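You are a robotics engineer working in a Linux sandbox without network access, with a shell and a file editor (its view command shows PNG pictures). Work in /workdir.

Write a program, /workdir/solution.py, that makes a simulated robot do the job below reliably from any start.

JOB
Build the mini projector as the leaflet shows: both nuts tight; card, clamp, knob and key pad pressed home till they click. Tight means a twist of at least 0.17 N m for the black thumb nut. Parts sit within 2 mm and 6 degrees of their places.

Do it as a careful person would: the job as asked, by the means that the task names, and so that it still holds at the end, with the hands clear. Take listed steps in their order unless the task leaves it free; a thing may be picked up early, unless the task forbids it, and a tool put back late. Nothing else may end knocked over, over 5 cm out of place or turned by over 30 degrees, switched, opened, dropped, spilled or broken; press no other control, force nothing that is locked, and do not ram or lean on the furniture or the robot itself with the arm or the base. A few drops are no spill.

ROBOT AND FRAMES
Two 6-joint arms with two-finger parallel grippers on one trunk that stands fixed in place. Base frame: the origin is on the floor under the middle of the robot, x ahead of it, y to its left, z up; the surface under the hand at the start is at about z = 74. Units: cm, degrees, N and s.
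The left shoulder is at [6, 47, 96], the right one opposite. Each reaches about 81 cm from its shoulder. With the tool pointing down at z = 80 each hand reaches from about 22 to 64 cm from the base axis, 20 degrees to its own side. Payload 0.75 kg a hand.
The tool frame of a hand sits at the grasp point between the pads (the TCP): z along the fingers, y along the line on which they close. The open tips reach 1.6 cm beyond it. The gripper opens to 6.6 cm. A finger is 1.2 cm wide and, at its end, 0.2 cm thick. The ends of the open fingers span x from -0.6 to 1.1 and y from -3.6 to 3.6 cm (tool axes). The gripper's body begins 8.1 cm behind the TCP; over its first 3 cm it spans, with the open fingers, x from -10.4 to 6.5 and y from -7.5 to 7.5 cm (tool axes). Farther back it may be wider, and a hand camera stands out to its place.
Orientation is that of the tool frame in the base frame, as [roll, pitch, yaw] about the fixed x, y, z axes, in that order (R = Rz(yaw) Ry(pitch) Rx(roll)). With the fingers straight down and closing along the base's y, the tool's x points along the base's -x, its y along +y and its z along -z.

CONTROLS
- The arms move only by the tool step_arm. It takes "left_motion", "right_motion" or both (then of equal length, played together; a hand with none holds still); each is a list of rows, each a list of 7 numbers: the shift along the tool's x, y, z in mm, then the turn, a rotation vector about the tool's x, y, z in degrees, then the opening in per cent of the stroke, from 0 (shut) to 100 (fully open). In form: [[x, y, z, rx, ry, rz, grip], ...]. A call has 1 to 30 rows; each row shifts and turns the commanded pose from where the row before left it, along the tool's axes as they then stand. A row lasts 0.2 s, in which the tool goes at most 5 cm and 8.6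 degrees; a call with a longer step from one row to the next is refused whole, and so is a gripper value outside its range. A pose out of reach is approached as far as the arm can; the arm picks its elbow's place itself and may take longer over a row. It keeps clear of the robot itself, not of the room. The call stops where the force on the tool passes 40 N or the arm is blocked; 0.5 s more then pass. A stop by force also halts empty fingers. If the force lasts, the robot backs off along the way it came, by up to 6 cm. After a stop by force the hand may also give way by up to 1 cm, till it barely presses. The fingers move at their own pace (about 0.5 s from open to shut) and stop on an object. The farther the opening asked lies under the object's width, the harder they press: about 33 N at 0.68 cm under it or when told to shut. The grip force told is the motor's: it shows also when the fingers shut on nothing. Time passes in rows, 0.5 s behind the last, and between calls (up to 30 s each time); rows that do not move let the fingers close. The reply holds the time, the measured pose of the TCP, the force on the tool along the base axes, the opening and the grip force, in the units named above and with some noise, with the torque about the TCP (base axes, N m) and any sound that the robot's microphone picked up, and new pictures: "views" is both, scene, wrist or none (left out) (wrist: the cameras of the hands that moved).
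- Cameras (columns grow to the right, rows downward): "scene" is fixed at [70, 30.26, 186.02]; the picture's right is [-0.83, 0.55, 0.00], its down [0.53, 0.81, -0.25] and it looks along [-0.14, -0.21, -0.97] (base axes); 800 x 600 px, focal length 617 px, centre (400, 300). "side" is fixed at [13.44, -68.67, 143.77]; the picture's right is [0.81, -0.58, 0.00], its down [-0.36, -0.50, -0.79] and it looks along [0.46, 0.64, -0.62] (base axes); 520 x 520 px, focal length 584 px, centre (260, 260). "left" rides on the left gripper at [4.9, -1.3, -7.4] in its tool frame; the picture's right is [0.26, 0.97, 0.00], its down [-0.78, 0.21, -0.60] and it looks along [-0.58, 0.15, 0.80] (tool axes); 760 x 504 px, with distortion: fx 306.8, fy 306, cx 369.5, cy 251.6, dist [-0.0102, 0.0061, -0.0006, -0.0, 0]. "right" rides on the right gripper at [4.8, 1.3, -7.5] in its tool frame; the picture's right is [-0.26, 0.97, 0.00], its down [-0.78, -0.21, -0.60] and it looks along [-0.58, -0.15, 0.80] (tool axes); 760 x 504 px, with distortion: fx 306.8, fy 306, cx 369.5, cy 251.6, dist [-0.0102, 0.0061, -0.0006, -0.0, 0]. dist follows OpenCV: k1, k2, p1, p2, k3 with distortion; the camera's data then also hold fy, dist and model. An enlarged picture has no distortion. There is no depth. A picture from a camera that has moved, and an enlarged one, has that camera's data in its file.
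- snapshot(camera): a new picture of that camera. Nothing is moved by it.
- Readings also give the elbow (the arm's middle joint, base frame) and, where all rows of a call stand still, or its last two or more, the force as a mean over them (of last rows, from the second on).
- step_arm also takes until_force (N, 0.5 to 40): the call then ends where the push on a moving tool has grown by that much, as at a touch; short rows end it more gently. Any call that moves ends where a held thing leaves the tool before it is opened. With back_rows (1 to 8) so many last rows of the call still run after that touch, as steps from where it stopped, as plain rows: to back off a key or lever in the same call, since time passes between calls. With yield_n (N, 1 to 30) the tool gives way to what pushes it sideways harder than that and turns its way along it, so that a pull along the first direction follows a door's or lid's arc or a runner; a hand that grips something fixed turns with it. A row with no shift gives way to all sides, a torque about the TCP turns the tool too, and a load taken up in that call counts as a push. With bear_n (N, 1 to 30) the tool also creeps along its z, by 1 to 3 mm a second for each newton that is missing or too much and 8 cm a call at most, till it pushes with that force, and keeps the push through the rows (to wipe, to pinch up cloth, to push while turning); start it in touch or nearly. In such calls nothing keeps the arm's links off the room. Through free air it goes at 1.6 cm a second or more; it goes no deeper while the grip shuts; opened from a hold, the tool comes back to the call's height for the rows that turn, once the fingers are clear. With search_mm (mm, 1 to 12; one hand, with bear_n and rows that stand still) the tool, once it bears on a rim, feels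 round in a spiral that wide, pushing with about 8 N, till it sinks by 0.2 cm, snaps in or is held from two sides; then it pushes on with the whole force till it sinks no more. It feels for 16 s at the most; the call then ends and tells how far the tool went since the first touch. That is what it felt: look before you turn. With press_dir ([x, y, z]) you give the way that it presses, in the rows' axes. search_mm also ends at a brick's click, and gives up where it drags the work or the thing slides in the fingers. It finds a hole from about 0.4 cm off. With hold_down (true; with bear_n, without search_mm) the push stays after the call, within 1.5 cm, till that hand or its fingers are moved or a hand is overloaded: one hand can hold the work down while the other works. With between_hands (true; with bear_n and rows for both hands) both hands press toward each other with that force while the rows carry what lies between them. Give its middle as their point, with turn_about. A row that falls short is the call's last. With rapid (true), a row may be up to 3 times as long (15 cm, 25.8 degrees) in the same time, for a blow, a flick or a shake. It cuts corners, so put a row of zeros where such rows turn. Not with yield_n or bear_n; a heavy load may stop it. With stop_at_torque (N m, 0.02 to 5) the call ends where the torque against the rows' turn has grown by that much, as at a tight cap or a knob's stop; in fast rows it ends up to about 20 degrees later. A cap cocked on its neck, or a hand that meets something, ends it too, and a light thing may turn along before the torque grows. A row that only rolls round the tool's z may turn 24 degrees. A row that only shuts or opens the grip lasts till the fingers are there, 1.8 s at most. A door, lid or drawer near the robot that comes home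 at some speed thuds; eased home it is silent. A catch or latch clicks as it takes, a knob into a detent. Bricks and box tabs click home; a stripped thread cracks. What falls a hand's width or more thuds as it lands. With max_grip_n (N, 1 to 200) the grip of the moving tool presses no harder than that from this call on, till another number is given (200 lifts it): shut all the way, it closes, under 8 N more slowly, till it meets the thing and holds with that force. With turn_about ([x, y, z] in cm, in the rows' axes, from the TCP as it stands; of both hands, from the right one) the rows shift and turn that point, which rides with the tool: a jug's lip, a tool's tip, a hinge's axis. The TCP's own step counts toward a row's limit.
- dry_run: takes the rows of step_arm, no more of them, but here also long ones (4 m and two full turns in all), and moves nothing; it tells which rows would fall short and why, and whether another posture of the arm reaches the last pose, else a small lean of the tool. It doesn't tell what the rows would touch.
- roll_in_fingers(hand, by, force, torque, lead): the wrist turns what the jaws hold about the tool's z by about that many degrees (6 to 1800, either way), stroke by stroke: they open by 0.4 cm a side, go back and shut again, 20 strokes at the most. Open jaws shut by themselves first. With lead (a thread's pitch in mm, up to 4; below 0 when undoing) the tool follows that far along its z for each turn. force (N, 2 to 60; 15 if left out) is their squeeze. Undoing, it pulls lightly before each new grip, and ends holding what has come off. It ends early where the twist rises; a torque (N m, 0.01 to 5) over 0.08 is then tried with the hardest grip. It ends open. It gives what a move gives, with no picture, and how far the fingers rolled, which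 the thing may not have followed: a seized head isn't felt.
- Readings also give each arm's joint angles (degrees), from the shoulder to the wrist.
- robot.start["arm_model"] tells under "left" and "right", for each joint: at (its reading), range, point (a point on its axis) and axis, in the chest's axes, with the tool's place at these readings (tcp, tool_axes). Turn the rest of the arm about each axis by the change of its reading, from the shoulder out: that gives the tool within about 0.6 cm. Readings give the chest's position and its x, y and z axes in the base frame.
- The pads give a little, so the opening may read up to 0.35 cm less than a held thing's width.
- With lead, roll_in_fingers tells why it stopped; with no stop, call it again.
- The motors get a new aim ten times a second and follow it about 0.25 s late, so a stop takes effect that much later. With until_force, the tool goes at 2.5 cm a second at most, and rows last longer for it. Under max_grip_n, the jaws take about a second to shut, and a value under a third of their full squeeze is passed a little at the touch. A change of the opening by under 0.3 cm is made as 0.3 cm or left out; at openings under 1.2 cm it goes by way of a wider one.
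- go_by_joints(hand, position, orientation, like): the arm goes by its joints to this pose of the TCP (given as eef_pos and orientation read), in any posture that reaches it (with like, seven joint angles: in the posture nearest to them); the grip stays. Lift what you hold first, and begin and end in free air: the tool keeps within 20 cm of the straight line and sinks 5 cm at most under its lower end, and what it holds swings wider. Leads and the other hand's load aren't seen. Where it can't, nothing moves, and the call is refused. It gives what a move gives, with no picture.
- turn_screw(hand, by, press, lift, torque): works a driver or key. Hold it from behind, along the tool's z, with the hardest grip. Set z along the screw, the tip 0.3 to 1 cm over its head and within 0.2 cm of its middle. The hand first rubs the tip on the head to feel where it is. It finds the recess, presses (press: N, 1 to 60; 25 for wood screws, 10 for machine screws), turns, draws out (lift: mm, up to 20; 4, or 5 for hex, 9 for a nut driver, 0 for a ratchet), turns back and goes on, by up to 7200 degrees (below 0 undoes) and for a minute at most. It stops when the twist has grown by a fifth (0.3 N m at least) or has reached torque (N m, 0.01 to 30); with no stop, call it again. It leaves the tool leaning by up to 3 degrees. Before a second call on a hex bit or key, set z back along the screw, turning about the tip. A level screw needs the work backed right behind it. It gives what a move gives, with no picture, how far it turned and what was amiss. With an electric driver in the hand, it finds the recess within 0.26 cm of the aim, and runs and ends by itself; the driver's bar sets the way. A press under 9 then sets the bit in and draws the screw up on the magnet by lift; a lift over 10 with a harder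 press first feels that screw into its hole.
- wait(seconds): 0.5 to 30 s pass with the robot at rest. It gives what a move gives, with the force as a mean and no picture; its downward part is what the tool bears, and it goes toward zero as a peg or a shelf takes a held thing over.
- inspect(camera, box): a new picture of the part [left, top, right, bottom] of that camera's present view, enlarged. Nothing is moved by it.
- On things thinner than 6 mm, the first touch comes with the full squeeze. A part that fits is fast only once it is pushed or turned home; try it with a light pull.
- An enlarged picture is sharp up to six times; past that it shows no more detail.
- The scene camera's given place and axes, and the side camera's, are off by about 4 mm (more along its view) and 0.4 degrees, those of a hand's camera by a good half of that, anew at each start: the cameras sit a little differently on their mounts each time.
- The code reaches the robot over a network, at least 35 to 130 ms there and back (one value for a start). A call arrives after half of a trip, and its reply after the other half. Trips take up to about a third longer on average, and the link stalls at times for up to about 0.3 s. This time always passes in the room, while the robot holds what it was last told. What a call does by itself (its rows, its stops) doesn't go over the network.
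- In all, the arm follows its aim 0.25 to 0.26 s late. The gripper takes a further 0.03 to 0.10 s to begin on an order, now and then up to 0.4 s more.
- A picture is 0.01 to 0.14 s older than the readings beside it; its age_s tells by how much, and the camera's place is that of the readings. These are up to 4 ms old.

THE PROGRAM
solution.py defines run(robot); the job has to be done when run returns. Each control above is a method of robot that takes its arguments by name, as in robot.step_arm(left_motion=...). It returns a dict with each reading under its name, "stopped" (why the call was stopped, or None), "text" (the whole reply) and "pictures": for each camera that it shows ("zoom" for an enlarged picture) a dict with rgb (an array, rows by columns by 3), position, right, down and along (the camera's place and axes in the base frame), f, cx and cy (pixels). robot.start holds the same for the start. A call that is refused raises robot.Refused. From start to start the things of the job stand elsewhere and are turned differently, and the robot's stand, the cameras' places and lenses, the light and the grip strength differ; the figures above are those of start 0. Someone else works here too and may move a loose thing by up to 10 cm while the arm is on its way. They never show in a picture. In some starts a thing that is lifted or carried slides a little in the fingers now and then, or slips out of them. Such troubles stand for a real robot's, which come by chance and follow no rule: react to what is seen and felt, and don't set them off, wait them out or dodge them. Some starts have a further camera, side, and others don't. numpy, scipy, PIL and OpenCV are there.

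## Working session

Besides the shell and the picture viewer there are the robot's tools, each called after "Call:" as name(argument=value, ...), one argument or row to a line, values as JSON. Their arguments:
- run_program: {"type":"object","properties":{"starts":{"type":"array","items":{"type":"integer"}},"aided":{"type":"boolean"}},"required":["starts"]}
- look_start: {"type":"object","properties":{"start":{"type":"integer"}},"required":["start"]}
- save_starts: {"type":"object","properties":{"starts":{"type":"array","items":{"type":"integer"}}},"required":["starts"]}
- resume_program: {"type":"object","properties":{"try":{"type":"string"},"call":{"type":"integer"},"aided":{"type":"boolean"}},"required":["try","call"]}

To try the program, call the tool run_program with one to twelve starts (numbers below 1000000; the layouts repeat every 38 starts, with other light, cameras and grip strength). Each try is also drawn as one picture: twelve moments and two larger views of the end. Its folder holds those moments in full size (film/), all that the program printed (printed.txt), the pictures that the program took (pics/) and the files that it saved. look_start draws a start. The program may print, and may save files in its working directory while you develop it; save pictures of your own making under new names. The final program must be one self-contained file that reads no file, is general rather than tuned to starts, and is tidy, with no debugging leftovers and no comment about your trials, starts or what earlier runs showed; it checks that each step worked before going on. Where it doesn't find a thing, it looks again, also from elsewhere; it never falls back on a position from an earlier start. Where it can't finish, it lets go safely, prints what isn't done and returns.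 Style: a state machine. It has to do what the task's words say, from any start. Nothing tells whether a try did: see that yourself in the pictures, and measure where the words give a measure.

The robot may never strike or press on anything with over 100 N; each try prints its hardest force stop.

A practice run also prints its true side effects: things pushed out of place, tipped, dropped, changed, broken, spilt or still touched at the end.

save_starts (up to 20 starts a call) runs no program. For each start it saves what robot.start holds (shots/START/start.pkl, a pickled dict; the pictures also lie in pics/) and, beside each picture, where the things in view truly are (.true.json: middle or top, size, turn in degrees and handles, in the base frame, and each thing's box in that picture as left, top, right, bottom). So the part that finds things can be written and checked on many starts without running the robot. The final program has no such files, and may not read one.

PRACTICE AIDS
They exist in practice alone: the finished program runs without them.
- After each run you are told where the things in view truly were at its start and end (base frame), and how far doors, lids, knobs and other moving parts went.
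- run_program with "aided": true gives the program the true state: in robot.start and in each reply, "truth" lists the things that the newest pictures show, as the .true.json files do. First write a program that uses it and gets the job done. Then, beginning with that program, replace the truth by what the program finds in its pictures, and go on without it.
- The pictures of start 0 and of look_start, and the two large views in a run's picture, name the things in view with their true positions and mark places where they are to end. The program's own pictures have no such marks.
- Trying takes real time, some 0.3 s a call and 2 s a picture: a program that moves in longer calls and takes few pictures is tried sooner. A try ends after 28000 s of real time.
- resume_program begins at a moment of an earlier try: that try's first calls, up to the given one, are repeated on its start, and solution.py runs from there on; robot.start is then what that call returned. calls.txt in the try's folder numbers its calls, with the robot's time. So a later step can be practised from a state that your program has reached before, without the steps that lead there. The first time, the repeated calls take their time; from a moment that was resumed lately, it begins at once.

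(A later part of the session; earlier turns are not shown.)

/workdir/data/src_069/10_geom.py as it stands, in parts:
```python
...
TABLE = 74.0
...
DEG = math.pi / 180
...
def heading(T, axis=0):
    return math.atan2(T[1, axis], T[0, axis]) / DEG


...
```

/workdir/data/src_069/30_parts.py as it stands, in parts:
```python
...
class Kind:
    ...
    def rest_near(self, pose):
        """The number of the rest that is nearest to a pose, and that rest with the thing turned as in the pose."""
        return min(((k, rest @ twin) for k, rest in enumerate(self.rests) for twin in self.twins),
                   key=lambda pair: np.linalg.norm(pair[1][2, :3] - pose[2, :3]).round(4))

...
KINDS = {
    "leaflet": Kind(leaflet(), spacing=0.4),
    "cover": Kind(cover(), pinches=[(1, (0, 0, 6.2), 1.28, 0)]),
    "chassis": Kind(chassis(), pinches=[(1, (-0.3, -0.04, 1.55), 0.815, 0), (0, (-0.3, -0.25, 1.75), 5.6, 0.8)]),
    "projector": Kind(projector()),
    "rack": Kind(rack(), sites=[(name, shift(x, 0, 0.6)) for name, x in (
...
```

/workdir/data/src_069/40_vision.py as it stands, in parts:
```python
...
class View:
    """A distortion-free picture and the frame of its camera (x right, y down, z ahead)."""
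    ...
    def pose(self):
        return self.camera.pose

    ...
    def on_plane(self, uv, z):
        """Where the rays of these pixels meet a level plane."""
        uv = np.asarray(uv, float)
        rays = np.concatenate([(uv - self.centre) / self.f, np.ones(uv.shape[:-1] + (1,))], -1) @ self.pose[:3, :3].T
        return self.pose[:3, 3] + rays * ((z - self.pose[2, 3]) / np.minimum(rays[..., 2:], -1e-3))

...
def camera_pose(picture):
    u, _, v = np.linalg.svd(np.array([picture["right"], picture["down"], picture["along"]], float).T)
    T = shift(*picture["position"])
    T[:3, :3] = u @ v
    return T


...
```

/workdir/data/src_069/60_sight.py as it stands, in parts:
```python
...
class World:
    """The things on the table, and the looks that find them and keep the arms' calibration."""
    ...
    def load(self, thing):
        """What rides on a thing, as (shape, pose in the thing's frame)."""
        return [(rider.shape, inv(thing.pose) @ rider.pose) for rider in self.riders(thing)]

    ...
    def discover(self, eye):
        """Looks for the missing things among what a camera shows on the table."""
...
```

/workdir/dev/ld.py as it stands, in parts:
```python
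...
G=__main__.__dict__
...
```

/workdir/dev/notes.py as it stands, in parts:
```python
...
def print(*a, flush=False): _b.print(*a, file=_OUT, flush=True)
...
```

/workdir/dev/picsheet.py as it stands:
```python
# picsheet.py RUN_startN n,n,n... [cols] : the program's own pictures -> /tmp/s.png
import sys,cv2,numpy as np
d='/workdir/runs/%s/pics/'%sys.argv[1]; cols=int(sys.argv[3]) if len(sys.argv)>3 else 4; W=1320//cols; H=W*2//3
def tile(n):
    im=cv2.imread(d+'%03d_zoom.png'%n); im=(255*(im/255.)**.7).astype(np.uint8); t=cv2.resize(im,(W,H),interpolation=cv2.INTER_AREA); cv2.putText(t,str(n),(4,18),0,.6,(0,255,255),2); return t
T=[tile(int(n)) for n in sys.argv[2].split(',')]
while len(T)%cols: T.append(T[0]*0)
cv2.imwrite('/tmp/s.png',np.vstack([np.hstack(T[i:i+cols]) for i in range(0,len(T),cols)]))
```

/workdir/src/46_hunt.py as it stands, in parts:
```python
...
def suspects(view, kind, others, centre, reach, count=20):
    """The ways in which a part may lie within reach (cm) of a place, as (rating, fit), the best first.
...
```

```bash
cd /workdir; sed -n '/^class View/,/^class Outline/p' src/40_vision.py | head -120; sed -n '/def credible/,/^    def [a-z_]*(/p' src/60_sight.py; sed -n '/^def rating/,/^def suspects/p' src/46_hunt.py; cat dev/ld.py
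```

```text
class View:
    """A distortion-free picture and the frame of its camera (x right, y down, z ahead)."""

    def __init__(self, picture, camera, usual=None):
        self.rgb = np.ascontiguousarray(picture["rgb"][..., :3])
        self.f = float(picture["f"])
        self.centre = np.array([picture["cx"], picture["cy"]], float) - 0.5
        self.size = np.array(self.rgb.shape[1::-1])
        self.camera, self.usual, self.levels = camera, usual, {}

    @property
    def pose(self):
        return self.camera.pose

    def pixels(self, local):
        return local[..., :2] / np.maximum(local[..., 2:], 0.05) * self.f + self.centre

    def project(self, points):
        return self.pixels(apply(inv(self.pose), points))

    def inside(self, uv, margin=2):
        return ((uv >= margin) & (uv <= self.size - 1 - margin)).all(-1)

    def on_plane(self, uv, z):
        """Where the rays of these pixels meet a level plane."""
        uv = np.asarray(uv, float)
        rays = np.concatenate([(uv - self.centre) / self.f, np.ones(uv.shape[:-1] + (1,))], -1) @ self.pose[:3, :3].T
        return self.pose[:3, 3] + rays * ((z - self.pose[2, 3]) / np.minimum(rays[..., 2:], -1e-3))

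    def scale_at(self, point):
        """Pixels to the centimetre at this place."""
        return self.f / max(1.0, apply(inv(self.pose), point)[2])

    def frozen(self):
        """This view with its camera fixed where it now is."""
        view = copy.copy(self)
        view.camera = types.SimpleNamespace(pose=self.pose)
        return view

    def shrunk(self, factor):
        rgb = cv2.resize(self.rgb, None, fx=factor, fy=factor, interpolation=cv2.INTER_AREA)
        cx, cy = (self.centre + 0.5) * factor
        return View({"rgb": rgb, "f": self.f * factor, "cx": cx, "cy": cy}, self.camera, self.usual)

    def tones(self, blur):
        """The picture's log colours, smoothed by so many pixels."""
        blur = round(blur * 2) / 2
        if blur not in self.levels:
            self.levels[blur] = tone(cv2.GaussianBlur(self.rgb.astype(np.float32), (0, 0), blur))
        return self.levels[blur]

    def bluest(self):
        """The bluest tone of which the view shows much about the table's middle."""
        places = self.on_plane(pixel_grid((0, 0), self.size)[::4, ::4], TABLE)
        far = np.linalg.norm((places[..., :2] - (44, 0)) / (1, 2), axis=-1)
        some = self.tones(1.0)[::4, ::4][far <= np.percentile(far, 20)]
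        return np.median(some[some[:, 1] <= np.percentile(some[:, 1], 35)], axis=0)

    def cloth(self):
        """The tone that the blue table cloth has in this picture, near its usual one under the camera's colour cast."""
        usual, some = self.bluest() if self.usual is None else self.usual, self.tones(1.0)[::3, ::3]
        blue = np.linalg.norm((some - usual)[..., 1:], axis=2) < 0.17
        return np.median(some[blue], axis=0) if blue.mean() > 0.03 else usual

    def departure(self):
        return self.tones(0.5) - self.cloth

    def table(self):
        """The corners, in the base frame, of as much of the table as the view shows."""
        cloth = (np.linalg.norm(self.departure[..., 1:], axis=2) < 0.16).astype(np.uint8)
        cloth = cv2.morphologyEx(cloth, cv2.MORPH_OPEN, np.ones((7, 7), np.uint8))
        _, labels, stats, _ = cv2.connectedComponentsWithStats(cloth)
        wide = 1 + np.flatnonzero(stats[1:, 4] >= 0.15 * stats[1:, 4].max(initial=1))
        rows, columns = np.nonzero(np.isin(labels, wide)[::2, ::2])
        points = self.on_plane(2.0 * np.c_[columns, rows], TABLE)[:, :2] if len(rows) else np.zeros((0, 2))
        points = points[np.abs(points - (50, 0)).max(1) < 80].astype(np.float32)
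        return cv2.convexHull(points)[:, 0] if len(points) else points

    def lookup(self, uv, blur):
        flat = uv.reshape(len(uv), -1, 2).astype(np.float32)
        found = cv2.remap(self.tones(blur), flat, None, cv2.INTER_LINEAR, borderMode=cv2.BORDER_REPLICATE)
        return found.reshape(uv.shape[:-1] + (3,))


def camera_pose(picture):
    u, _, v = np.linalg.svd(np.array([picture["right"], picture["down"], picture["along"]], float).T)
    T = shift(*picture["position"])
    T[:3, :3] = u @ v
    return T


TONE_AXES = np.array([[0.45, 0.45, 0.45], [0.9, 0.0, -0.9], [-0.55, 1.1, -0.55]], np.float32)


def tone(rgb):
    """Lightness and two colour opponents, on a log scale so that light and colour cast are offsets."""
    logs = np.log(np.asarray(rgb, np.float32) + 10)
    return cv2.transform(logs, TONE_AXES) if logs.ndim == 3 else logs @ TONE_AXES.T


def cast(view, items, uv):
    """What the pixels would show of the (shape, pose) items: item index or -1, face, depth, colour."""
    rays = np.c_[(uv - view.centre) / view.f, np.ones(len(uv))].astype(np.float32)
    depth, owner, face = np.full(len(uv), np.inf, np.float32), np.full(len(uv), -1), np.zeros(len(uv), int)
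    if not len(uv):
        return owner, face, depth, np.zeros((0, 3))
    u, v = np.ascontiguousarray(uv.T)
    to_camera = inv(view.pose)
    for k, (shape, pose) in enumerate(items):
        T = to_camera @ pose
        local = apply(T, shape.vertices)
        corners, starts = view.pixels(local), shape.vertex_start[:-1]
        lows, highs = np.minimum.reduceat(corners, starts), np.maximum.reduceat(corners, starts)
        seen = (np.maximum.reduceat(local[:, 2], starts) > 0.1) & (lows < uv.max(0)).all(1) & (highs > uv.min(0)).all(1)
        normals = (shape.planes[:, :3] @ T[:3, :3].T).astype(np.float32)
        outside = (shape.planes[:, 3] - normals @ T[:3, 3]).astype(np.float32)
        for s in np.flatnonzero(seen):
    def credible(self, view, thing, pose):
        """A part has to be borne over the cloth within reach, not behind the leaflet, and not where the scene camera
        has taken something else for it."""
        centre, leaflet = apply(pose, thing.shape.centre), self.named("leaflet")
        depth, side, _ = apply(inv(leaflet.pose), centre)
        mistaken = any(np.linalg.norm(centre[:2] - place) < 1.5 for place in thing.phantoms)
        return (self.inland(view, centre) > -0.5 and self.borne(thing.shape, pose) and not (leaflet.found and depth > 1 and abs(side) < 25)
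                and min(np.linalg.norm((centre - shoulder)[:2]) for shoulder in SHOULDER.values()) < 82
                and not (mistaken and np.linalg.norm(view.pose[:3, 3] - centre) > 60))

    def discover(self, eye):
def rating(view, shape, found, others):
    """How far a fit can be believed: by its own edges and colours, by nothing odd showing just round it,
    and by its neither floating nor sinking into anything."""
    room = clearance(shape, found.pose, others + [TABLE_TOP], 2.0)
    width = int(0.12 * view.scale_at(apply(found.pose, shape.centre))) + 1
    rows, columns = np.nonzero(silhouette(view, [(shape, found.pose)], 4 * width) & ~silhouette(view, [(shape, found.pose)], width))
    rows, columns = np.array([rows, columns])[:, thin(len(rows), 500)]
    bare = cast(view, others, np.c_[columns, rows].astype(float))[0] < 0
    spill = (bare & (np.linalg.norm(view.departure[rows, columns, 1:], axis=1) > 0.19)).sum() / max(1, bare.sum(), 0.4 * len(bare))
    colours, own = likeness(view, shape, found.pose, others), min(1.0, 0.15 + 2 * novelty(view, shape, found.pose, others))
    apart = np.interp(spill, (0, 0.15, 0.3, 0.6), (1, 0.7, 0.7, 0.2))
    return found.merit * own * apart * (0.6 + 0.4 * colours) / math.hypot(1, max(0.0, abs(room) - 0.25) / 0.5)


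def suspects(view, kind, others, centre, reach, count=20):
# load a saved job state: job=state('031_start18', call=None)
import sys,glob,re,types,os,numpy as np
src=''.join(open(f).read() for f in sorted(glob.glob('/workdir/src/[1-9]*.py')))+open('/workdir/dev/notes.py').read().replace("_OUT = open('log.txt', 'w')","_OUT = __import__('sys').stdout")
import __main__
exec(compile(src,'solution','exec'),__main__.__dict__)
G=__main__.__dict__
def state(run,call=None):
    fs=sorted(glob.glob('/workdir/runs/%s/s*.pkl'%run),key=lambda f:int(re.findall(r's(\d+)\.pkl',f)[0]))
    f=[x for x in fs if call is None or int(re.findall(r's(\d+)\.pkl',x)[0])<=call][-1]
    proxy=G['_Proxy'](types.SimpleNamespace(start={},Refused=KeyError))
    job,proxy.start,c=G['_load'](f,proxy); G['_J'][0]=job; print('state',c)
    for t in job.world.things: t.__dict__.setdefault('doubtful',False); t.__dict__.setdefault('lost',False); t.__dict__.setdefault('least',1.0)
    for t in job.world.things: t.__dict__.setdefault('phantoms',[]); t.__dict__.setdefault('hunts',0)
    for v in proxy.start['pictures'].values(): v['rgb']=np.zeros(v['shape'],np.uint8)
    return job
```

```bash
cd /workdir/dev; export OMP_NUM_THREADS=1 OPENBLAS_NUM_THREADS=1; cat > spk.py <<'E'
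from ld import *
import json,cv2
G['note']=lambda *a:None
D='/workdir/runs/069_start151/pics/'
def pic(n,name='zoom'):
    j=json.load(open(D+'%03d_%s.json'%(n,name))); j['rgb']=cv2.imread(D+'%03d_%s.png'%(n,name))[...,::-1]; return j
p0=pic(0,'left'); usual=View(p0,types.SimpleNamespace(pose=camera_pose(p0))).cloth
def view(n): p=pic(n); return View(p,types.SimpleNamespace(pose=camera_pose(p)),usual)
K=KINDS['speaker']; S=K.shape
print([np.round(r[2,:3],2) for r in K.rests])
for n in map(int,sys.argv[1].split(',')):
    v=view(n); c=v.on_plane(v.size/2,TABLE+1.1)
    R=suspects(v,K,[],c,4.5)
    print(n,'look',np.round(v.pose[:3,2],2),' '.join('r%d:%.2f(m%.2f,az%.0f)'%(K.rest_near(f.pose)[0],m,f.merit,math.atan2(f.pose[1,2],f.pose[0,2])/DEG) for m,f in R[:6]))
E
python spk.py 180,182,185,187,191,195,198,214,217,219,222,226,229,416,419,421,423,426,428,481,483,485,487,490
```

```text
[array([0., 0., 1.]), array([1., 0., 0.]), array([ 0.,  0., -1.]), array([0., 1., 0.])]
180 look [ 0.02 -0.56 -0.83] r1:0.24(m0.28,az-147) r2:0.19(m0.23,az7) r1:0.19(m0.22,az33) r0:0.13(m0.16,az-176) r3:0.08(m0.15,az123) r3:0.08(m0.14,az-57)
182 look [ 0.25  0.32 -0.92] r2:0.56(m0.59,az152) r1:0.46(m0.48,az-148) r0:0.32(m0.38,az-37) r3:0.30(m0.47,az-148) r1:0.29(m0.32,az32) r3:0.26(m0.41,az-147)
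185 look [ 0.08 -0.18 -0.98] r1:0.37(m0.41,az-147) r2:0.30(m0.33,az-129) r3:0.24(m0.30,az-147) r2:0.23(m0.31,az-83) r1:0.23(m0.25,az33) r2:0.22(m0.25,az-134)
187 look [-0.38  0.57 -0.73] r1:0.24(m0.33,az32) r1:0.18(m0.25,az-150) r2:0.18(m0.25,az-161) r3:0.16(m0.21,az123) r0:0.14(m0.18,az11) r2:0.09(m0.22,az-92)
191 look [-0.44 -0.43 -0.79] r1:0.39(m0.48,az-148) r2:0.39(m0.50,az-144) r1:0.28(m0.35,az32) r3:0.18(m0.29,az-148) r2:0.11(m0.19,az-151) r3:0.10(m0.14,az176)
195 look [-0.13  0.06 -0.99] r1:0.36(m0.39,az-147) r2:0.28(m0.31,az5) r1:0.26(m0.29,az32) r0:0.16(m0.20,az-172) r3:0.11(m0.23,az-148) r3:0.08(m0.20,az-147)
198 look [-0.09  0.09 -0.99] r1:0.56(m0.57,az-147) r2:0.55(m0.56,az-109) r1:0.32(m0.33,az33) r3:0.21(m0.32,az123) r3:0.17(m0.45,az-147) r3:0.14(m0.22,az-147)
214 look [ 0.12 -0.58 -0.8 ] r1:0.21(m0.32,az-119) r1:0.14(m0.23,az61) r2:0.14(m0.36,az19) r0:0.13(m0.17,az112) r2:0.11(m0.17,az-27) r3:0.11(m0.17,az-31)
217 look [ 0.53  0.24 -0.81] r3:0.18(m0.20,az60) r2:0.16(m0.24,az-179) r1:0.16(m0.22,az60) r1:0.14(m0.19,az-120) r2:0.13(m0.17,az-175) r3:0.11(m0.15,az-30)
219 look [ 0.52 -0.26 -0.81] r3:0.18(m0.30,az-30) r2:0.17(m0.36,az-121) r1:0.14(m0.34,az-120) r3:0.14(m0.30,az-119) r1:0.14(m0.31,az61) r2:0.13(m0.17,az-103)
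222 look [ 0.11  0.46 -0.88] r1:0.28(m0.53,az60) r2:0.24(m0.53,az113) r1:0.17(m0.34,az-120) r0:0.16(m0.35,az-67) r2:0.14(m0.23,az-39) r3:0.14(m0.17,az122)
226 look [-0.34 -0.49 -0.81] r1:0.24(m0.40,az-119) r2:0.23(m0.39,az-80) r1:0.16(m0.28,az61) r3:0.16(m0.22,az-119) r1:0.13(m0.17,az150) r2:0.09(m0.16,az89)
229 look [ 0.13  0.57 -0.81] r2:0.29(m0.40,az-160) r1:0.28(m0.38,az60) r0:0.17(m0.26,az23) r3:0.17(m0.26,az59) r1:0.17(m0.22,az-120) r3:0.16(m0.25,az148)
416 look [ 0.3  -0.52 -0.8 ] r1:0.33(m0.44,az-90) r1:0.26(m0.35,az90) r2:0.22(m0.36,az101) r3:0.15(m0.25,az-0) r0:0.15(m0.24,az-77) r3:0.13(m0.20,az-92)
419 look [ 0.43  0.39 -0.81] r2:0.23(m0.43,az104) r1:0.20(m0.22,az-91) r1:0.17(m0.28,az89) r3:0.16(m0.17,az-2) r3:0.14(m0.26,az89) r0:0.14(m0.26,az-80)
421 look [ 0.35 -0.1  -0.93] r1:0.26(m0.38,az-90) r2:0.23(m0.35,az162) r1:0.20(m0.30,az90) r0:0.16(m0.24,az78) r3:0.16(m0.18,az-0) r3:0.08(m0.19,az-90)
423 look [-0.24  0.56 -0.8 ] r2:0.24(m0.46,az163) r1:0.24(m0.45,az90) r0:0.18(m0.33,az-18) r0:0.10(m0.18,az34) r1:0.10(m0.24,az-91) r3:0.08(m0.15,az90)
426 look [-0.39 -0.48 -0.78] r2:0.30(m0.40,az-127) r1:0.30(m0.38,az-90) r0:0.22(m0.29,az56) r1:0.22(m0.28,az90) r3:0.16(m0.21,az-90) r2:0.12(m0.16,az87)
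428 look [ 0.11  0.05 -0.99] r1:0.31(m0.41,az90) r2:0.26(m0.35,az124) r1:0.21(m0.29,az-91) r0:0.17(m0.24,az-60) r2:0.09(m0.14,az-168) r3:0.09(m0.11,az23)
481 look [ 0.13 -0.58 -0.8 ] r1:0.27(m0.33,az-120) r1:0.20(m0.25,az60) r2:0.17(m0.26,az79) r3:0.12(m0.15,az-121) r3:0.12(m0.16,az-31) r0:0.11(m0.17,az-99)
483 look [ 0.52  0.25 -0.82] r1:0.24(m0.26,az-120) r3:0.18(m0.20,az60) r1:0.15(m0.21,az59) r2:0.13(m0.23,az162) r3:0.12(m0.18,az-31) r2:0.12(m0.16,az-158)
485 look [ 0.53 -0.25 -0.81] r1:0.27(m0.47,az-120) r2:0.25(m0.36,az-172) r1:0.23(m0.37,az60) r3:0.23(m0.33,az-121) r3:0.19(m0.27,az59) r3:0.19(m0.27,az-32)
487 look [ 0.1   0.46 -0.88] r1:0.27(m0.52,az-121) r1:0.25(m0.48,az59) r2:0.20(m0.43,az-128) r2:0.13(m0.23,az119) r1:0.13(m0.23,az-31) r3:0.12(m0.16,az124)
490 look [-0.34 -0.49 -0.8 ] r1:0.32(m0.41,az-121) r2:0.24(m0.35,az111) r1:0.22(m0.28,az59) r0:0.20(m0.26,az45) r1:0.12(m0.16,az150) r2:0.10(m0.15,az-56)
```

```bash
cd /workdir/runs/069_start151; sed -n '208,236p;286,300p' calls.txt | tr '\n' ';'; for n in 214 217 219 222 226 229 230 296; do cat pics/${n}_zoom.json | tr -d ' \n'; echo; done; cd ../..; python dev/picsheet.py 069_start151 226,229,230,231,232,233,235,290,291,292,296,298 4
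```

```text
208 444.2 s inspect;209 444.4 s inspect;210 448.4 s inspect;211 451.5 s inspect;212 459.6 s inspect;213 469.6 s inspect;214 478.4 s inspect;215 481.7 s inspect;216 484.6 s inspect;217 486.0 s inspect;218 493.8 s step_arm;219 493.9 s inspect;220 502.5 s step_arm;221 502.6 s inspect;222 506.8 s inspect;223 507.9 s step_arm;224 508.9 s step_arm;225 514.3 s step_arm;226 514.4 s inspect;227 514.5 s inspect;228 514.8 s inspect;229 515.2 s inspect;230 515.4 s inspect;231 515.7 s inspect;232 516.2 s inspect;233 522.7 s step_arm;234 522.8 s inspect;235 523.0 s inspect;236 523.1 s inspect;286 630.8 s inspect;287 633.8 s inspect;288 642.3 s inspect;289 651.4 s inspect;290 655.6 s inspect;291 657.5 s inspect;292 659.5 s inspect;293 661.0 s inspect;294 669.0 s step_arm;295 669.0 s inspect;296 676.9 s step_arm;297 677.0 s inspect;298 680.7 s inspect;299 680.8 s inspect;300 681.2 s inspect;{"position":[48.3,18.6,93.88],"right":[0.9712,0.2363,-0.0313],"down":[0.208,-0.7761,0.5954],"along":[0.1164,-0.5847,-0.8028],"f":730.8,"cx":426.5,"cy":509.7,"age_s":0.013}
{"position":[43.03,11.99,94.08],"right":[-0.4049,0.9143,0.0027],"down":[0.7457,0.3285,0.5795],"along":[0.5291,0.2367,-0.8149],"f":719.4,"cx":433.9,"cy":534.0,"age_s":0.018}
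{"position":[36.42,22.7,93.26],"right":[0.4287,0.9033,-0.0182],"down":[0.7361,-0.3375,0.5867],"along":[0.5238,-0.2649,-0.8096],"f":921.5,"cx":524.9,"cy":213.0,"age_s":0.023}
{"position":[42.69,0.76,94.46],"right":[-0.9815,-0.0913,-0.1684],"down":[-0.1576,0.8848,0.4386],"along":[0.1089,0.457,-0.8828],"f":915.1,"cx":522.3,"cy":217.7,"age_s":0.014}
{"position":[59.28,22.02,94.38],"right":[0.5489,-0.7977,0.2498],"down":[-0.7638,-0.3572,0.5378],"along":[-0.3398,-0.4859,-0.8053],"f":916.2,"cx":533.0,"cy":205.5,"age_s":0.022}
{"position":[47.38,8.26,91.95],"right":[-0.969,0.2462,0.0195],"down":[0.2104,0.7816,0.5872],"along":[0.1294,0.5732,-0.8092],"f":740.0,"cx":363.0,"cy":544.6,"age_s":0.019}
{"position":[47.38,8.26,91.95],"right":[-0.969,0.2462,0.0195],"down":[0.2104,0.7816,0.5872],"along":[0.1294,0.5732,-0.8091],"f":305.1,"cx":370.0,"cy":251.4,"age_s":0.019}
{"position":[48.48,18.97,93.92],"right":[0.9679,0.2497,-0.03],"down":[0.2177,-0.7719,0.5972],"along":[0.126,-0.5846,-0.8015],"f":729.4,"cx":431.2,"cy":512.8,"age_s":0.02}
```

View /tmp/s.png

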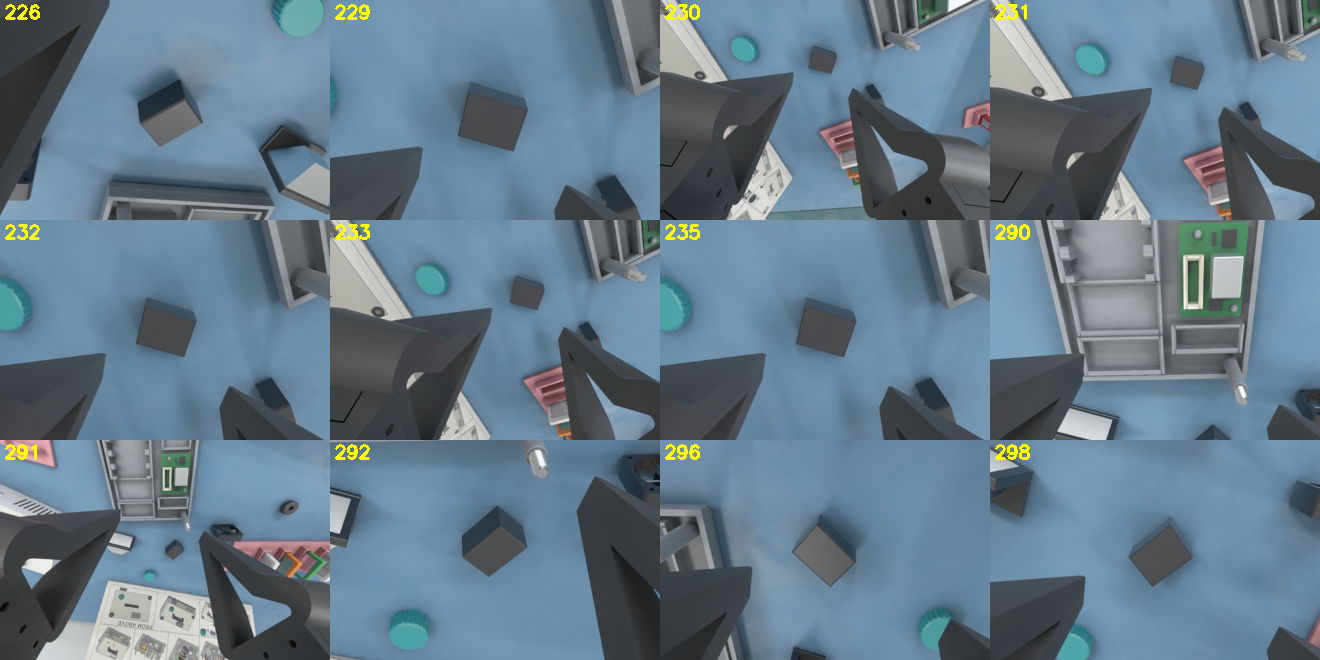

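```bash
cd /workdir; sed -n '/# -- finding missing things/,/# -- finding parts that have fallen/p' src/60_sight.py; cd runs/069_start152;  python - <<'E'
import cv2,numpy as np,glob,json
have=sorted(int(f.split('/')[1].split('_')[0]) for f in glob.glob('pics/*_zoom.png'))
out=[]
for n in have:
    j=json.load(open('pics/%03d_zoom.json'%n))
    out.append('%d%s'%(n,'S' if j['position'][2]>150 else ''))
print(' '.join(out[:260]))
E
```

```text
    # -- finding missing things

    def cloth_edge(self, view):
        """The corners of the cloth, as far as the first survey and this view show it."""
        return cv2.convexHull(np.vstack([self.table, view.table]).astype(np.float32))[:, 0]

    def free_pixels(self, view):
        """Where the view shows the table, or its strip in the ledge's shade, with nothing known before it."""
        corners = self.cloth_edge(view)
        corners = np.vstack([corners, corners[corners[:, 0] < LEDGE_FRONT + 3.5] - (3.5, 0)])
        slab = Shape([Solid([(x, y, z) for x, y in corners for z in (TABLE, TABLE + 0.1)], CLOTH, True)], 20)
        grid = pixel_grid((0, 0), view.size // 4 + 1) * 4
        places = view.on_plane(grid.reshape(-1, 2), TABLE)
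        sides = slab.planes[np.abs(slab.planes[:, 2]) < 0.5]
        on_table = ((places @ sides[:, :3].T + sides[:, 3]).max(1) < -1).reshape(grid.shape[:2])
        on_table = np.kron(on_table, np.ones((4, 4), bool))[:view.size[1], :view.size[0]]
        margin = int(0.35 * view.scale_at(view.on_plane(view.size / 2, TABLE)) + 0.5)
        return on_table & ~silhouette(view, self.occluders(view), margin)

    def blobs(self, view, least):
        """Unexplained patches of at least this area (square cm), as (pixel, radius in cm)."""
        marked = (np.linalg.norm(view.departure[..., 1:], axis=2) > 0.19) & self.free_pixels(view)
        marked = cv2.morphologyEx(marked.astype(np.uint8), cv2.MORPH_OPEN, np.ones((3, 3), np.uint8))
        _, _, stats, middles = cv2.connectedComponentsWithStats(marked)
        found = []
        for (_, _, width, height, area), uv in zip(stats[1:], middles[1:]):
            scale = view.scale_at(view.on_plane(uv, TABLE))
            if area > least * scale ** 2:
                found.append((uv, math.hypot(width, height) / 2 / scale))
        return found

    def guesses(self, view, direction, radius, names):
        """What the blob in this direction may be, as (merit, name, fit, contents)."""
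        def ground(z):
            return view.on_plane(view.project(direction), z)

        large = KINDS[names[0]].large
        small = view.shrunk(min(1.0, (2.0 if large else 5.5) / view.scale_at(ground(TABLE))))
        matcher, drawn = Matcher(small, self.free_pixels(small)), []
        reach = int((0.4 * radius + 0.7) * small.scale_at(ground(TABLE)))
        for name in names:
            kind, contents = KINDS[name], self.load(self.named(name))
            for rest, load in itertools.product(kind.rests[:kind.usual], [contents, []] if name == "cradle" and contents else [contents]):
                span = 360 // sum(np.allclose((rest @ twin)[2, :3], rest[2, :3]) for twin in kind.twins)
                for yaw in range(-20, 21, 5) if name == "leaflet" else range(0, span, 15):
                    pose = turn(2, yaw) @ rest
                    centre = apply(pose, kind.shape.centre)
                    pose = shift(*ground(centre[2]) - centre) @ pose
                    drawn.append((*matcher.slide([(kind.shape, np.eye(4))] + load, pose, reach), name, load))
        drawn.sort(key=lambda entry: -entry[0])
        chosen, others = [], self.occluders(view)
        for gain, pose, name, load in drawn:
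            alike = [T for _, T, n, _ in chosen if n == name]
            fresh = all(gap(T, pose @ twin)[1] > 35 for T in alike for twin in KINDS[name].twins)
            if gain > 0.6 * drawn[0][0] > 0 and len(chosen) < 6 and len(alike) < max(3, 6 // len(names)) and fresh:
                chosen.append((gain / drawn[0][0], pose, name, load))
        results = []
        for share, pose, name, load in chosen:
            shape = KINDS[name].shape
            pose = matcher.slide([(shape, np.eye(4))] + load, pose, reach // 2)[1]
            centre = apply(pose, shape.centre)
            H = adjoint(shift(*-centre)) @ view.camera.sway()
            errors, ray = np.sqrt(np.diag(H @ self.belief.cov @ H.T)), np.r_[centre - view.pose[:3, 3], 0, 0, 0]
            prior = spread(*[0.5 if large else 0.2] * 2, 0.5 + errors[3:5].max() / DEG, 6)
            found = fit(view, shape, pose, prior + np.outer(ray, ray) * (errors[2] / ray[2]) ** 2, others, load, 2)
            colours = likeness(view, shape, found.pose, others + [(s, found.pose @ T) for s, T in load])
            note("guess", name, view, found, share, colours)
            results.append((found.merit * (0.5 + 0.5 * share) * (0.6 + 0.4 * colours), name, found, load))
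        return results

    def lay(self, thing, pose):
        """Notes that a thing lies on the table, in the rest nearest to this pose."""
        level, usual = thing.kind.levelled(pose), thing.kind.rest_near(pose)[0] < thing.kind.usual
        level = raised(level, TABLE - apply(level, thing.shape.vertices)[:, 2].min())
        thing.attach(None, level, ON_TABLE if usual and thing.name != "leaflet" else TUMBLED)
        thing.found, thing.sheen = True, 0.0

    def enter(self, thing, camera, found):
        self.lay(thing, found.pose)
        self.absorb(camera, thing, thing.shape, found)

    def inland(self, view, point):
        """How far a place is inside the cloth's edge."""
        return cv2.pointPolygonTest(self.cloth_edge(view), point[:2].tolist(), True)

    def borne(self, shape, pose):
        """Whether a shape at this pose is down on the table, or has its middle over the base of another thing."""
        centre = apply(pose, shape.centre)
        return apply(pose, shape.vertices)[:, 2].min() < TABLE + 1 or any(
            (np.abs(apply(inv(t.pose), centre)) < t.shape.solids[0].points.max(0) + 0.3)[:2].all()
            for t in self.things if t.found and not t.parent and (t.kind.large or t.kind.sites))

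    def credible(self, view, thing, pose):
        """A part has to be borne over the cloth within reach, not behind the leaflet, and not where the scene camera
        has taken something else for it."""
        centre, leaflet = apply(pose, thing.shape.centre), self.named("leaflet")
        depth, side, _ = apply(inv(leaflet.pose), centre)
        mistaken = any(np.linalg.norm(centre[:2] - place) < 1.5 for place in thing.phantoms)
        return (self.inland(view, centre) > -0.5 and self.borne(thing.shape, pose) and not (leaflet.found and depth > 1 and abs(side) < 25)
                and min(np.linalg.norm((centre - shoulder)[:2]) for shoulder in SHOULDER.values()) < 82
                and not (mistaken and np.linalg.norm(view.pose[:3, 3] - centre) > 60))

    def discover(self, eye):
        """Looks for the missing things among what a camera shows on the table."""
        view = self.view(eye)
        if eye == "scene" and not len(self.table):
            self.table = view.table
        for least, wanted in ((150, lambda t: t.name == "leaflet"), (40, lambda t: t.kind.large),
                              (1.2, lambda t: not t.kind.large), (1.2, lambda t: not t.kind.large)):
            names = list(dict.fromkeys(t.name for t in self.missing() if wanted(t)))
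            guesses, stand = [], view.pose
            for uv, radius in self.blobs(view, least) if names else []:
                place = view.on_plane(uv, TABLE + 1.5)
                if least > 100:
                    guesses += self.guesses(view, place, radius, names)
                elif radius < 9 or least > 10:
                    guesses += self.guesses(self.view(eye, place, radius + 4), place, radius, names)
            guesses.sort(key=lambda guess: -guess[0] * np.clip(0.65 + 0.1 * self.inland(view, guess[2].pose[:3, 3]), 0.6, 1))
            for merit, name, found, contents in guesses:
                thing = next((t for t in self.missing() if t.name == name), None)
                if (thing and (merit > 0.2 if thing.kind.large else merit > 0.27 and self.credible(view, thing, found.pose))
                        and clearance(thing.shape, found.pose, self.obstacles()[1:]) > -0.3):
                    note("enter", name, view, found, merit)
                    self.enter(thing, view.camera, found.moved(view.pose @ inv(stand)))
                    for absent in [] if contents else self.riders(thing):
                        self.forget(absent)

    # -- finding parts that have fallen
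4S 5S 6S 7S 8S 9S 10S 12S 13S 14S 15S 16S 17S 19S 20S 21S 22S 23S 25S 26S 30 33 35 38 39 40 46 49 51 54 58 59 60 65 69 73 74 75 77 78 82 89 91 92 97 98 99 103 104 105 110S 111S 112S 113S 114S 115S 117S 118S 120S 121S 122S 125 128 133 135 141 142S 144 153 154S 165 166S 168 174 175S 187 188S 190 196 198 199S 208 209S 211 218 220 224 231 235 237 239 240S 242 249 251 256 261 263 265 267 268S 270 277 279 284 292 293S 295 302 304 310 314 317 319 320S 322 332S 333S 334S 335S 336S 337S 338S 340 342 345 347 351 353 354S 356 362 363S 371 372S 374 380 382 387 391 393 395 396S 399 407 409 414 418 421 423 424S 427 434 436 441 445 448 450 451S 453 460 462 466 471 475 478 480 481S 483 490 492 498 502 505 507 508S 510 517 518S 525 526S 528 539S 540S 541S 542S 543S 544S 545S 546S 547S 551 553 555 556S 558 564 565S 572 575 577 578S 580 586 587S 595 596S 598 606 609 611 620 624 627 629 631 636 637S 639 648 649 654S 655S 656S 657S 658S 659S 660S 661S 662S 663S 664S 665S 668 671 672 677S 678S 679S 681 682 683 684 685 686 688 690 692 693S 695 702 704 710 714 717 719 721 722S 724 730
```

View /workdir/runs/069_start152/pics/004_zoom.png

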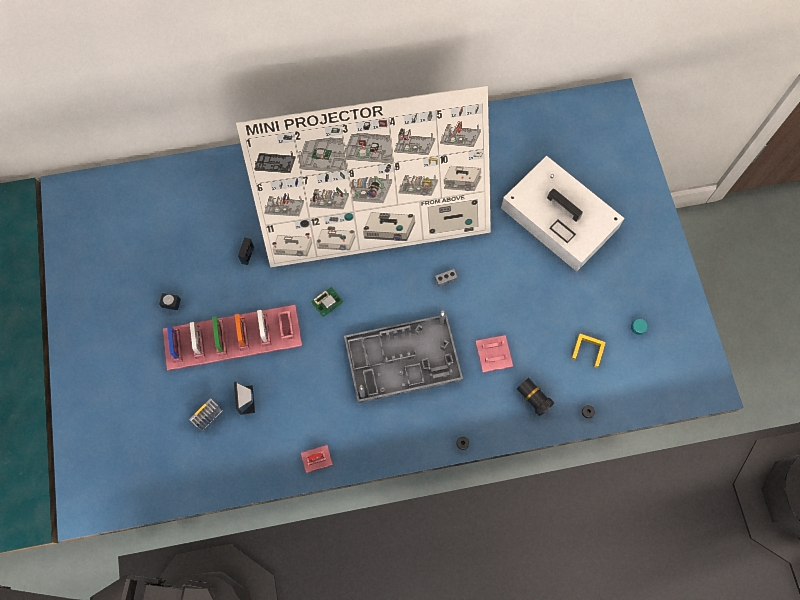

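Call:
save_starts(
  starts=[151,152],
)

```text
shots/151: start.pkl, pics/000_scene.true.json, pics/000_right.true.json, pics/000_left.true.json, pics/000_side.true.json
shots/152: start.pkl, pics/000_scene.true.json, pics/000_right.true.json, pics/000_left.true.json, pics/000_side.true.json
```

```bash
cd /workdir; ls dev; python dev/picsheet.py 069_start152 12,13,14,15,16,17,19,20,21,22,23,25,26,110,111,112,113,114,115,117,118,120,121,122 6; sed -n '/^def lamp/,/^def /p' src/30_parts.py
```

```text
__pycache__
aims.py
ba.py
cal1.py
cal2.py
cal3.py
cal4.py
camfix.py
collect1.py
collect2.py
collect3.py
collect4.py
crops.py
ctl.py
ctl2.py
ctl3.py
ctl4.py
ctl5.py
dbg.py
downstats.py
drops.py
ds.py
e1.py
e_col.py
e_hue.py
e_pref.py
e_show.py
ed.py
ends.py
entries.py
exp1.py
exp2.py
faces.py
faces2.py
fake.py
gripstats.py
hl.py
hooks.py
lag.py
lag2.py
ld.py
leads.py
lg.py
lib.py
m2.py
m3.py
m4.py
m5.py
m_ch2.py
m_chassis.py
m_finger.py
m_finger2.py
m_parts.py
m_room.py
mkpairs.py
notes.py
nutsheet.py
odd.py
picsheet.py
psheet.py
raw.py
rep.py
rims.py
seg.py
seg.sh
sh.py
sheet.py
short.py
simple.py
spk.py
st_in.py
t1.py
t_bare.py
t_bare2.py
t_beside.py
t_cloth.py
t_cloth2.py
t_cov.py
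t_diag.py
t_fall.py
t_fall2.py
t_fan.py
t_fan2.py
t_fan3.py
t_fan4.py
t_held.py
t_hull.py
t_hunt.py
t_neg.py
t_nov.py
t_pivot.py
t_plan.py
t_rate.py
t_right.py
t_seat.py
t_seat2.py
t_seat3.py
t_settle.py
t_stuck.py
t_surv2.py
t_surv3.py
t_survey.py
t_turn.py
truth.py
v_hunt.py
v_neg.py
ver.py
vw.py
def lamp():
    metal = (165, 168, 175)
    solids = [box(1, 2.5, (0, 0.35), metal), box((0.52, 0.9), 2.49, (0.35, 4.4), metal),
              box((0.52, 0.9), 1.19, (4.4, 4.41), YELLOW), box((0.9, 0.95), 1.0, (1.33, 3.33), WHITE),
              box((0.9, 0.98), 0.6, (1.73, 2.93), YELLOW), box((-0.85, 0.52), 2.38, (0.35, 3.6), (55, 57, 62), True)]
    return solids + [box((-1, 0.52), 0.1, (0.35, 4.4), metal).moved(shift(0, 0.597 * i)) for i in range(-4, 5)]


def funnel():
```

View /tmp/s.png

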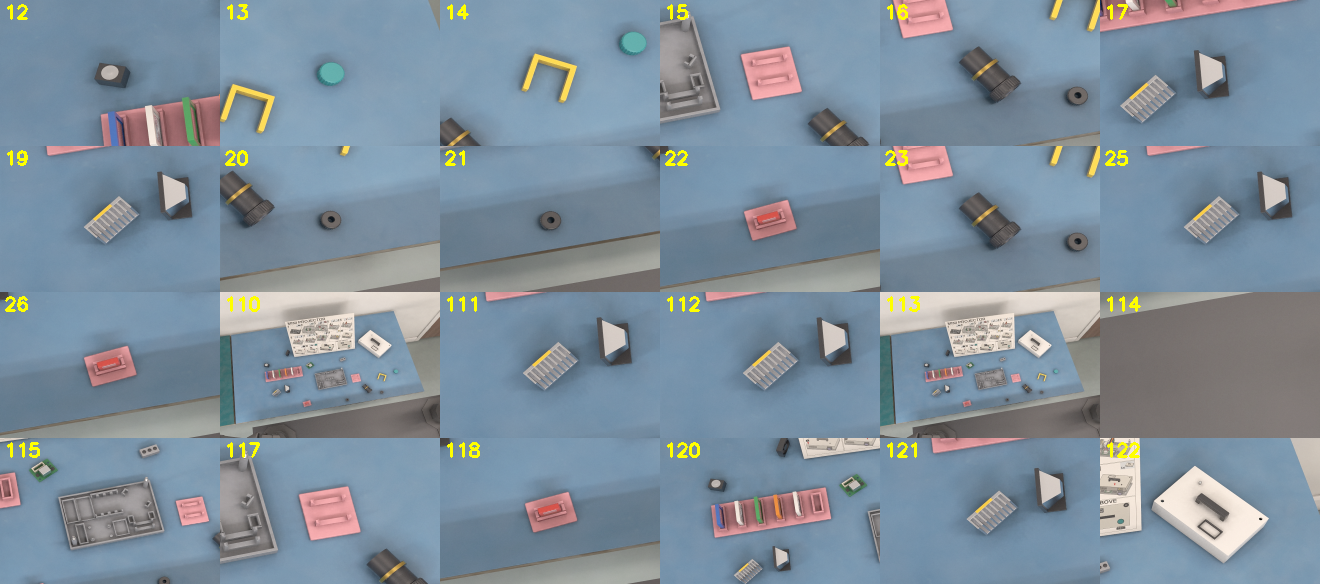

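```bash
cd /workdir/dev; export OMP_NUM_THREADS=1 OPENBLAS_NUM_THREADS=1; cat > replay_survey.py <<'E'
# replay_survey.py RUN_startN : the first scene survey on the recorded pictures
from ld import *
import json,cv2,pickle
run=sys.argv[1]; D='/workdir/runs/%s/pics/'%run
start=pickle.load(open('/workdir/shots/%s/start.pkl'%run.split('start')[1],'rb'))
have=sorted(int(f.split('/')[-1].split('_')[0]) for f in glob.glob(D+'*_zoom.png'))
def pic(n):
    j=json.load(open(D+'%03d_zoom.json'%n)); j['rgb']=cv2.imread(D+'%03d_zoom.png'%n)[...,::-1]; return j
P=[pic(n) for n in have[:40]]; P=[p for p in P if p['position'][2]>150]
class R:
    Refused=KeyError
    def __init__(s): s.start=start
    def inspect(s,camera,box):
        s0=start['pictures']['scene']; z=lambda p:p['f']/s0['f']
        def err(p):
            low=np.array([s0['cx'],s0['cy']])-np.array([p['cx'],p['cy']])/z(p); hi=low+np.array(p['rgb'].shape[1::-1])/z(p)
            return np.abs(np.r_[low,hi]-box).sum()
        return dict(text='',pictures=dict(zoom=min(P,key=err)))
def note(kind,*a):
    if kind=='guess' and a[0] in sys.argv[2:]: print('  guess',a[0],np.round(a[2].pose[:3,3],1),round(heading(a[2].pose)),'merit %.2f share %.2f colours %.2f'%(a[2].merit,a[3],a[4]))
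    if kind=='enter': print('enter',a[0],'%.2f'%a[3],np.round(a[2].pose[:2,3],1))
G['note']=note
w=World(R())
for a in w.arms.values(): a.hand_items=lambda:[]; a.link_items=lambda:[]
w.discover('scene')
E
python replay_survey.py 069_start152 lamp; cat entries.py | head -30; python entries.py 2>&1 | tail -30
```

```text
enter leaflet 0.42 [64.8  9.7]
enter cover 0.65 [ 64.2 -24.8]
enter chassis 0.61 [42.5  9.9]
enter rack 0.56 [52.5 39.4]
  guess lamp [ 30.6 -11.7  73.8] -62 merit 0.06 share 1.00 colours 0.54
  guess lamp [ 30.8 -11.8  73.3] 120 merit 0.06 share 0.92 colours 0.47
  guess lamp [40.3 38.7 74.1] 90 merit 0.06 share 0.62 colours 0.45
  guess lamp [40.7 39.1 74. ] -85 merit 0.05 share 0.62 colours 0.49
  guess lamp [38.5 45.7 75.4] 37 merit 0.33 share 1.00 colours 0.71
  guess lamp [38.4 45.7 75.6] -144 merit 0.26 share 0.97 colours 0.75
  guess lamp [27.1 28.3 74.2] 6 merit 0.14 share 0.69 colours 0.61
enter keypad 0.68 [56.  -0.6]
enter clamp 0.65 [ 35.6 -21.9]
enter cradle 0.65 [40.3 -6.1]
enter board 0.55 [56.1 21.9]
enter knob 0.50 [ 40.1 -33.2]
enter nut 0.50 [ 26.7 -20. ]
enter nut 0.48 [25.7  2.8]
enter speaker 0.46 [61.5 50.4]
enter funnel 0.46 [40.5 38.9]
enter fan 0.44 [68.5 35.2]
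  guess lamp [ 30.7 -11.4  73.6] -61 merit 0.06 share 0.61 colours 0.52
  guess lamp [38.4 45.7 75.3] 37 merit 0.32 share 1.00 colours 0.71
  guess lamp [38.4 45.7 75.5] -144 merit 0.26 share 0.97 colours 0.75
  guess lamp [39.  46.1 74.5] -107 merit 0.08 share 0.65 colours 0.62
  guess lamp [27.1 28.  73.9] 6 merit 0.15 share 0.69 colours 0.58
enter stand 0.68 [27.7 28.3]
enter lens 0.38 [ 31.2 -11.3]
# survey entries against truth: merit of right and wrong identifications
import glob,re,pickle,numpy as np,sys,collections
TN=dict(chassis='chassis', lamp='lamp', funnel='funnel', fan='fan', board='board', speaker='speaker', lens='projector lens', cover='cover', card='card', clamp='clamp')
rows=[]
for d in sorted(glob.glob('/workdir/runs/0[4-9]*_start*')):
    if int(d.split('/')[-1][:3])<int(sys.argv[1]): continue
    try: truth=pickle.load(open(d+'/views.pkl','rb'))[0]['truth']; L=open(d+'/log.txt').read().split('\n')
    except Exception as e: continue
    if not L[0].startswith('SURVEY'): continue
    E=[];st='S'
    for l in L:
        if l.startswith('CHOOSE'): break
        if l.startswith('SWEEP'): st='W'
        m=re.match(r'   enter (\w+) ([\d.]+) \[([\d.-]+) ([\d.-]+)\]',l)
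        if m: E.append((m.group(1),float(m.group(2)),np.array([float(m.group(3)),float(m.group(4))]),st))
    T={n:np.array(t['centre'][:2]) for n,k in TN.items() for t in truth if k in t['name']}
    off=np.median([p-T[n] for n,_,p,s in E if n in T and s=='S'],0)
    for n,m,p,s in E:
        p=p-off*(s=='S')
        if n in T: bad=np.linalg.norm(p-T[n])>3.5
        elif n in('keypad','knob','nut'): bad=any(np.linalg.norm(p-q)<3.3 for q in T.values())
        else: continue
        rows.append((d.split('/')[-1],n,m,bad,s,p.round(0)))
print(len({r[0] for r in rows}),'runs')
print('wrong:',[(r[0],r[1],r[2],r[4],r[5].tolist()) for r in rows if r[3]])
for n in sorted({r[1] for r in rows}):
    m=np.array([r[2] for r in rows if r[1]==n and not r[3]]); print(n,len(m),np.percentile(m,[0,5,25,50]).round(2),(m<0.3).sum())
Traceback (most recent call last):
  File "/workdir/dev/entries.py", line 6, in <module>
    if int(d.split('/')[-1][:3])<int(sys.argv[1]): continue
                                     ~~~~~~~~^^^
IndexError: list index out of range
```

```bash
cd /workdir; python dev/picsheet.py 069_start152 577,580,586,595,598,606,609,611,620,624,627,629,631,636,639,648,649,668,671,672,681,686,688,690,692,695,702,704,710,714 5
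```

```text
(no output)
```

View /tmp/s.png

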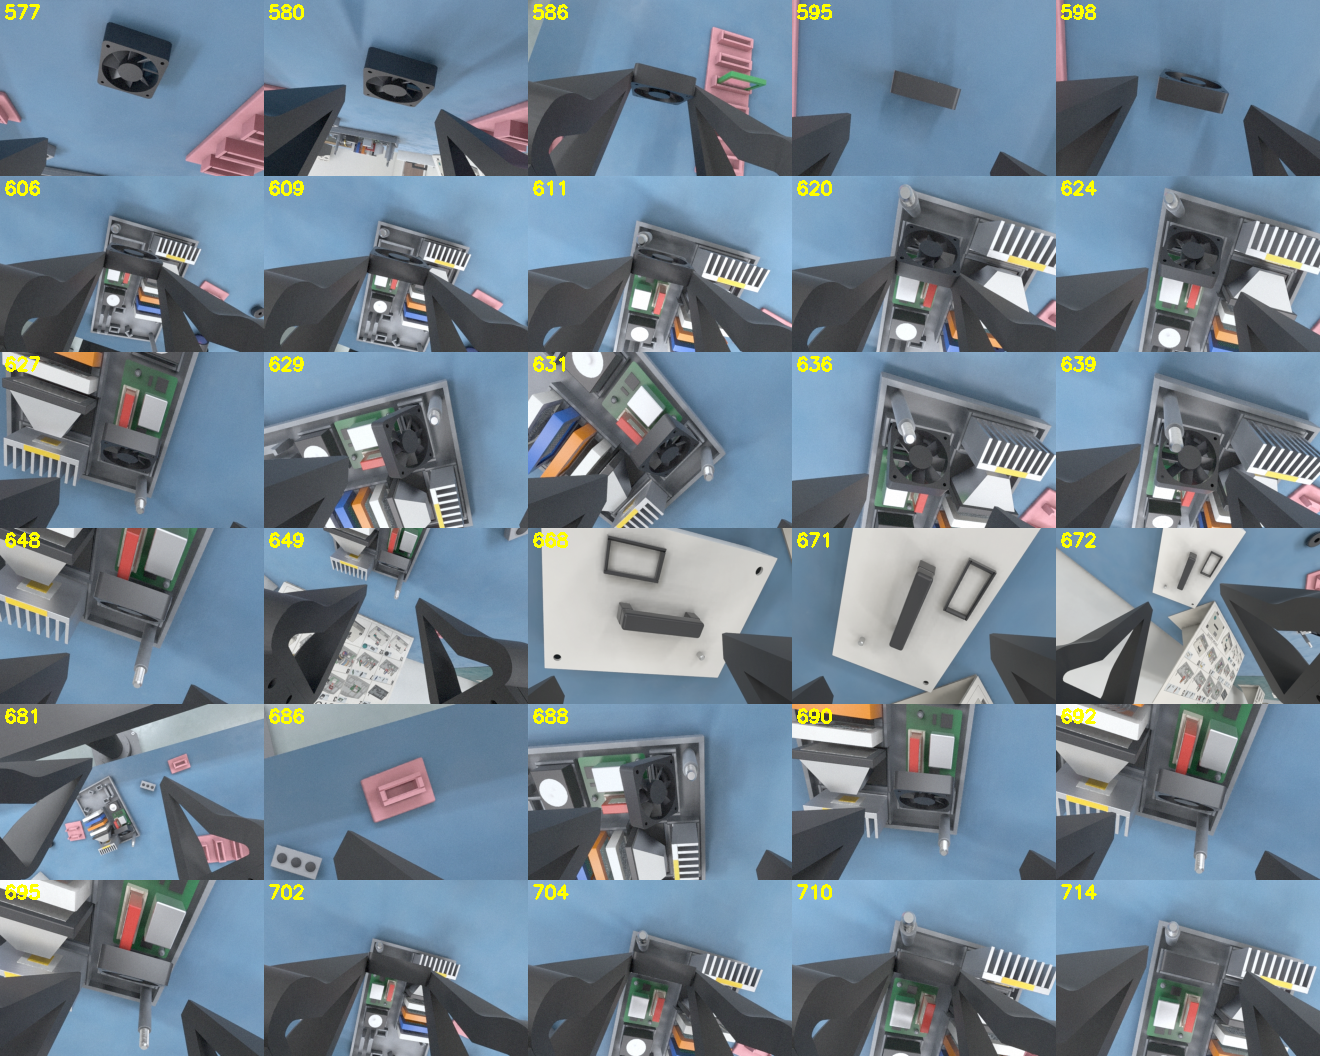

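```bash
cd /workdir; python - <<'E'
import glob,json
have=sorted(int(f.split('/')[-1].split('_')[0]) for f in glob.glob('runs/069_start153/pics/*_zoom.png'))
L=[n for n in have if json.load(open('runs/069_start153/pics/%03d_zoom.json'%n))['position'][2]<150][:20]
print(L); open('/tmp/l','w').write(','.join(map(str,L)))
E
python dev/picsheet.py 069_start153 $(cat /tmp/l) 5
```

```text
[45, 48, 50, 53, 56, 60, 63, 71, 81, 84, 91, 102, 105, 116, 119, 129, 132, 139, 142, 146]
```

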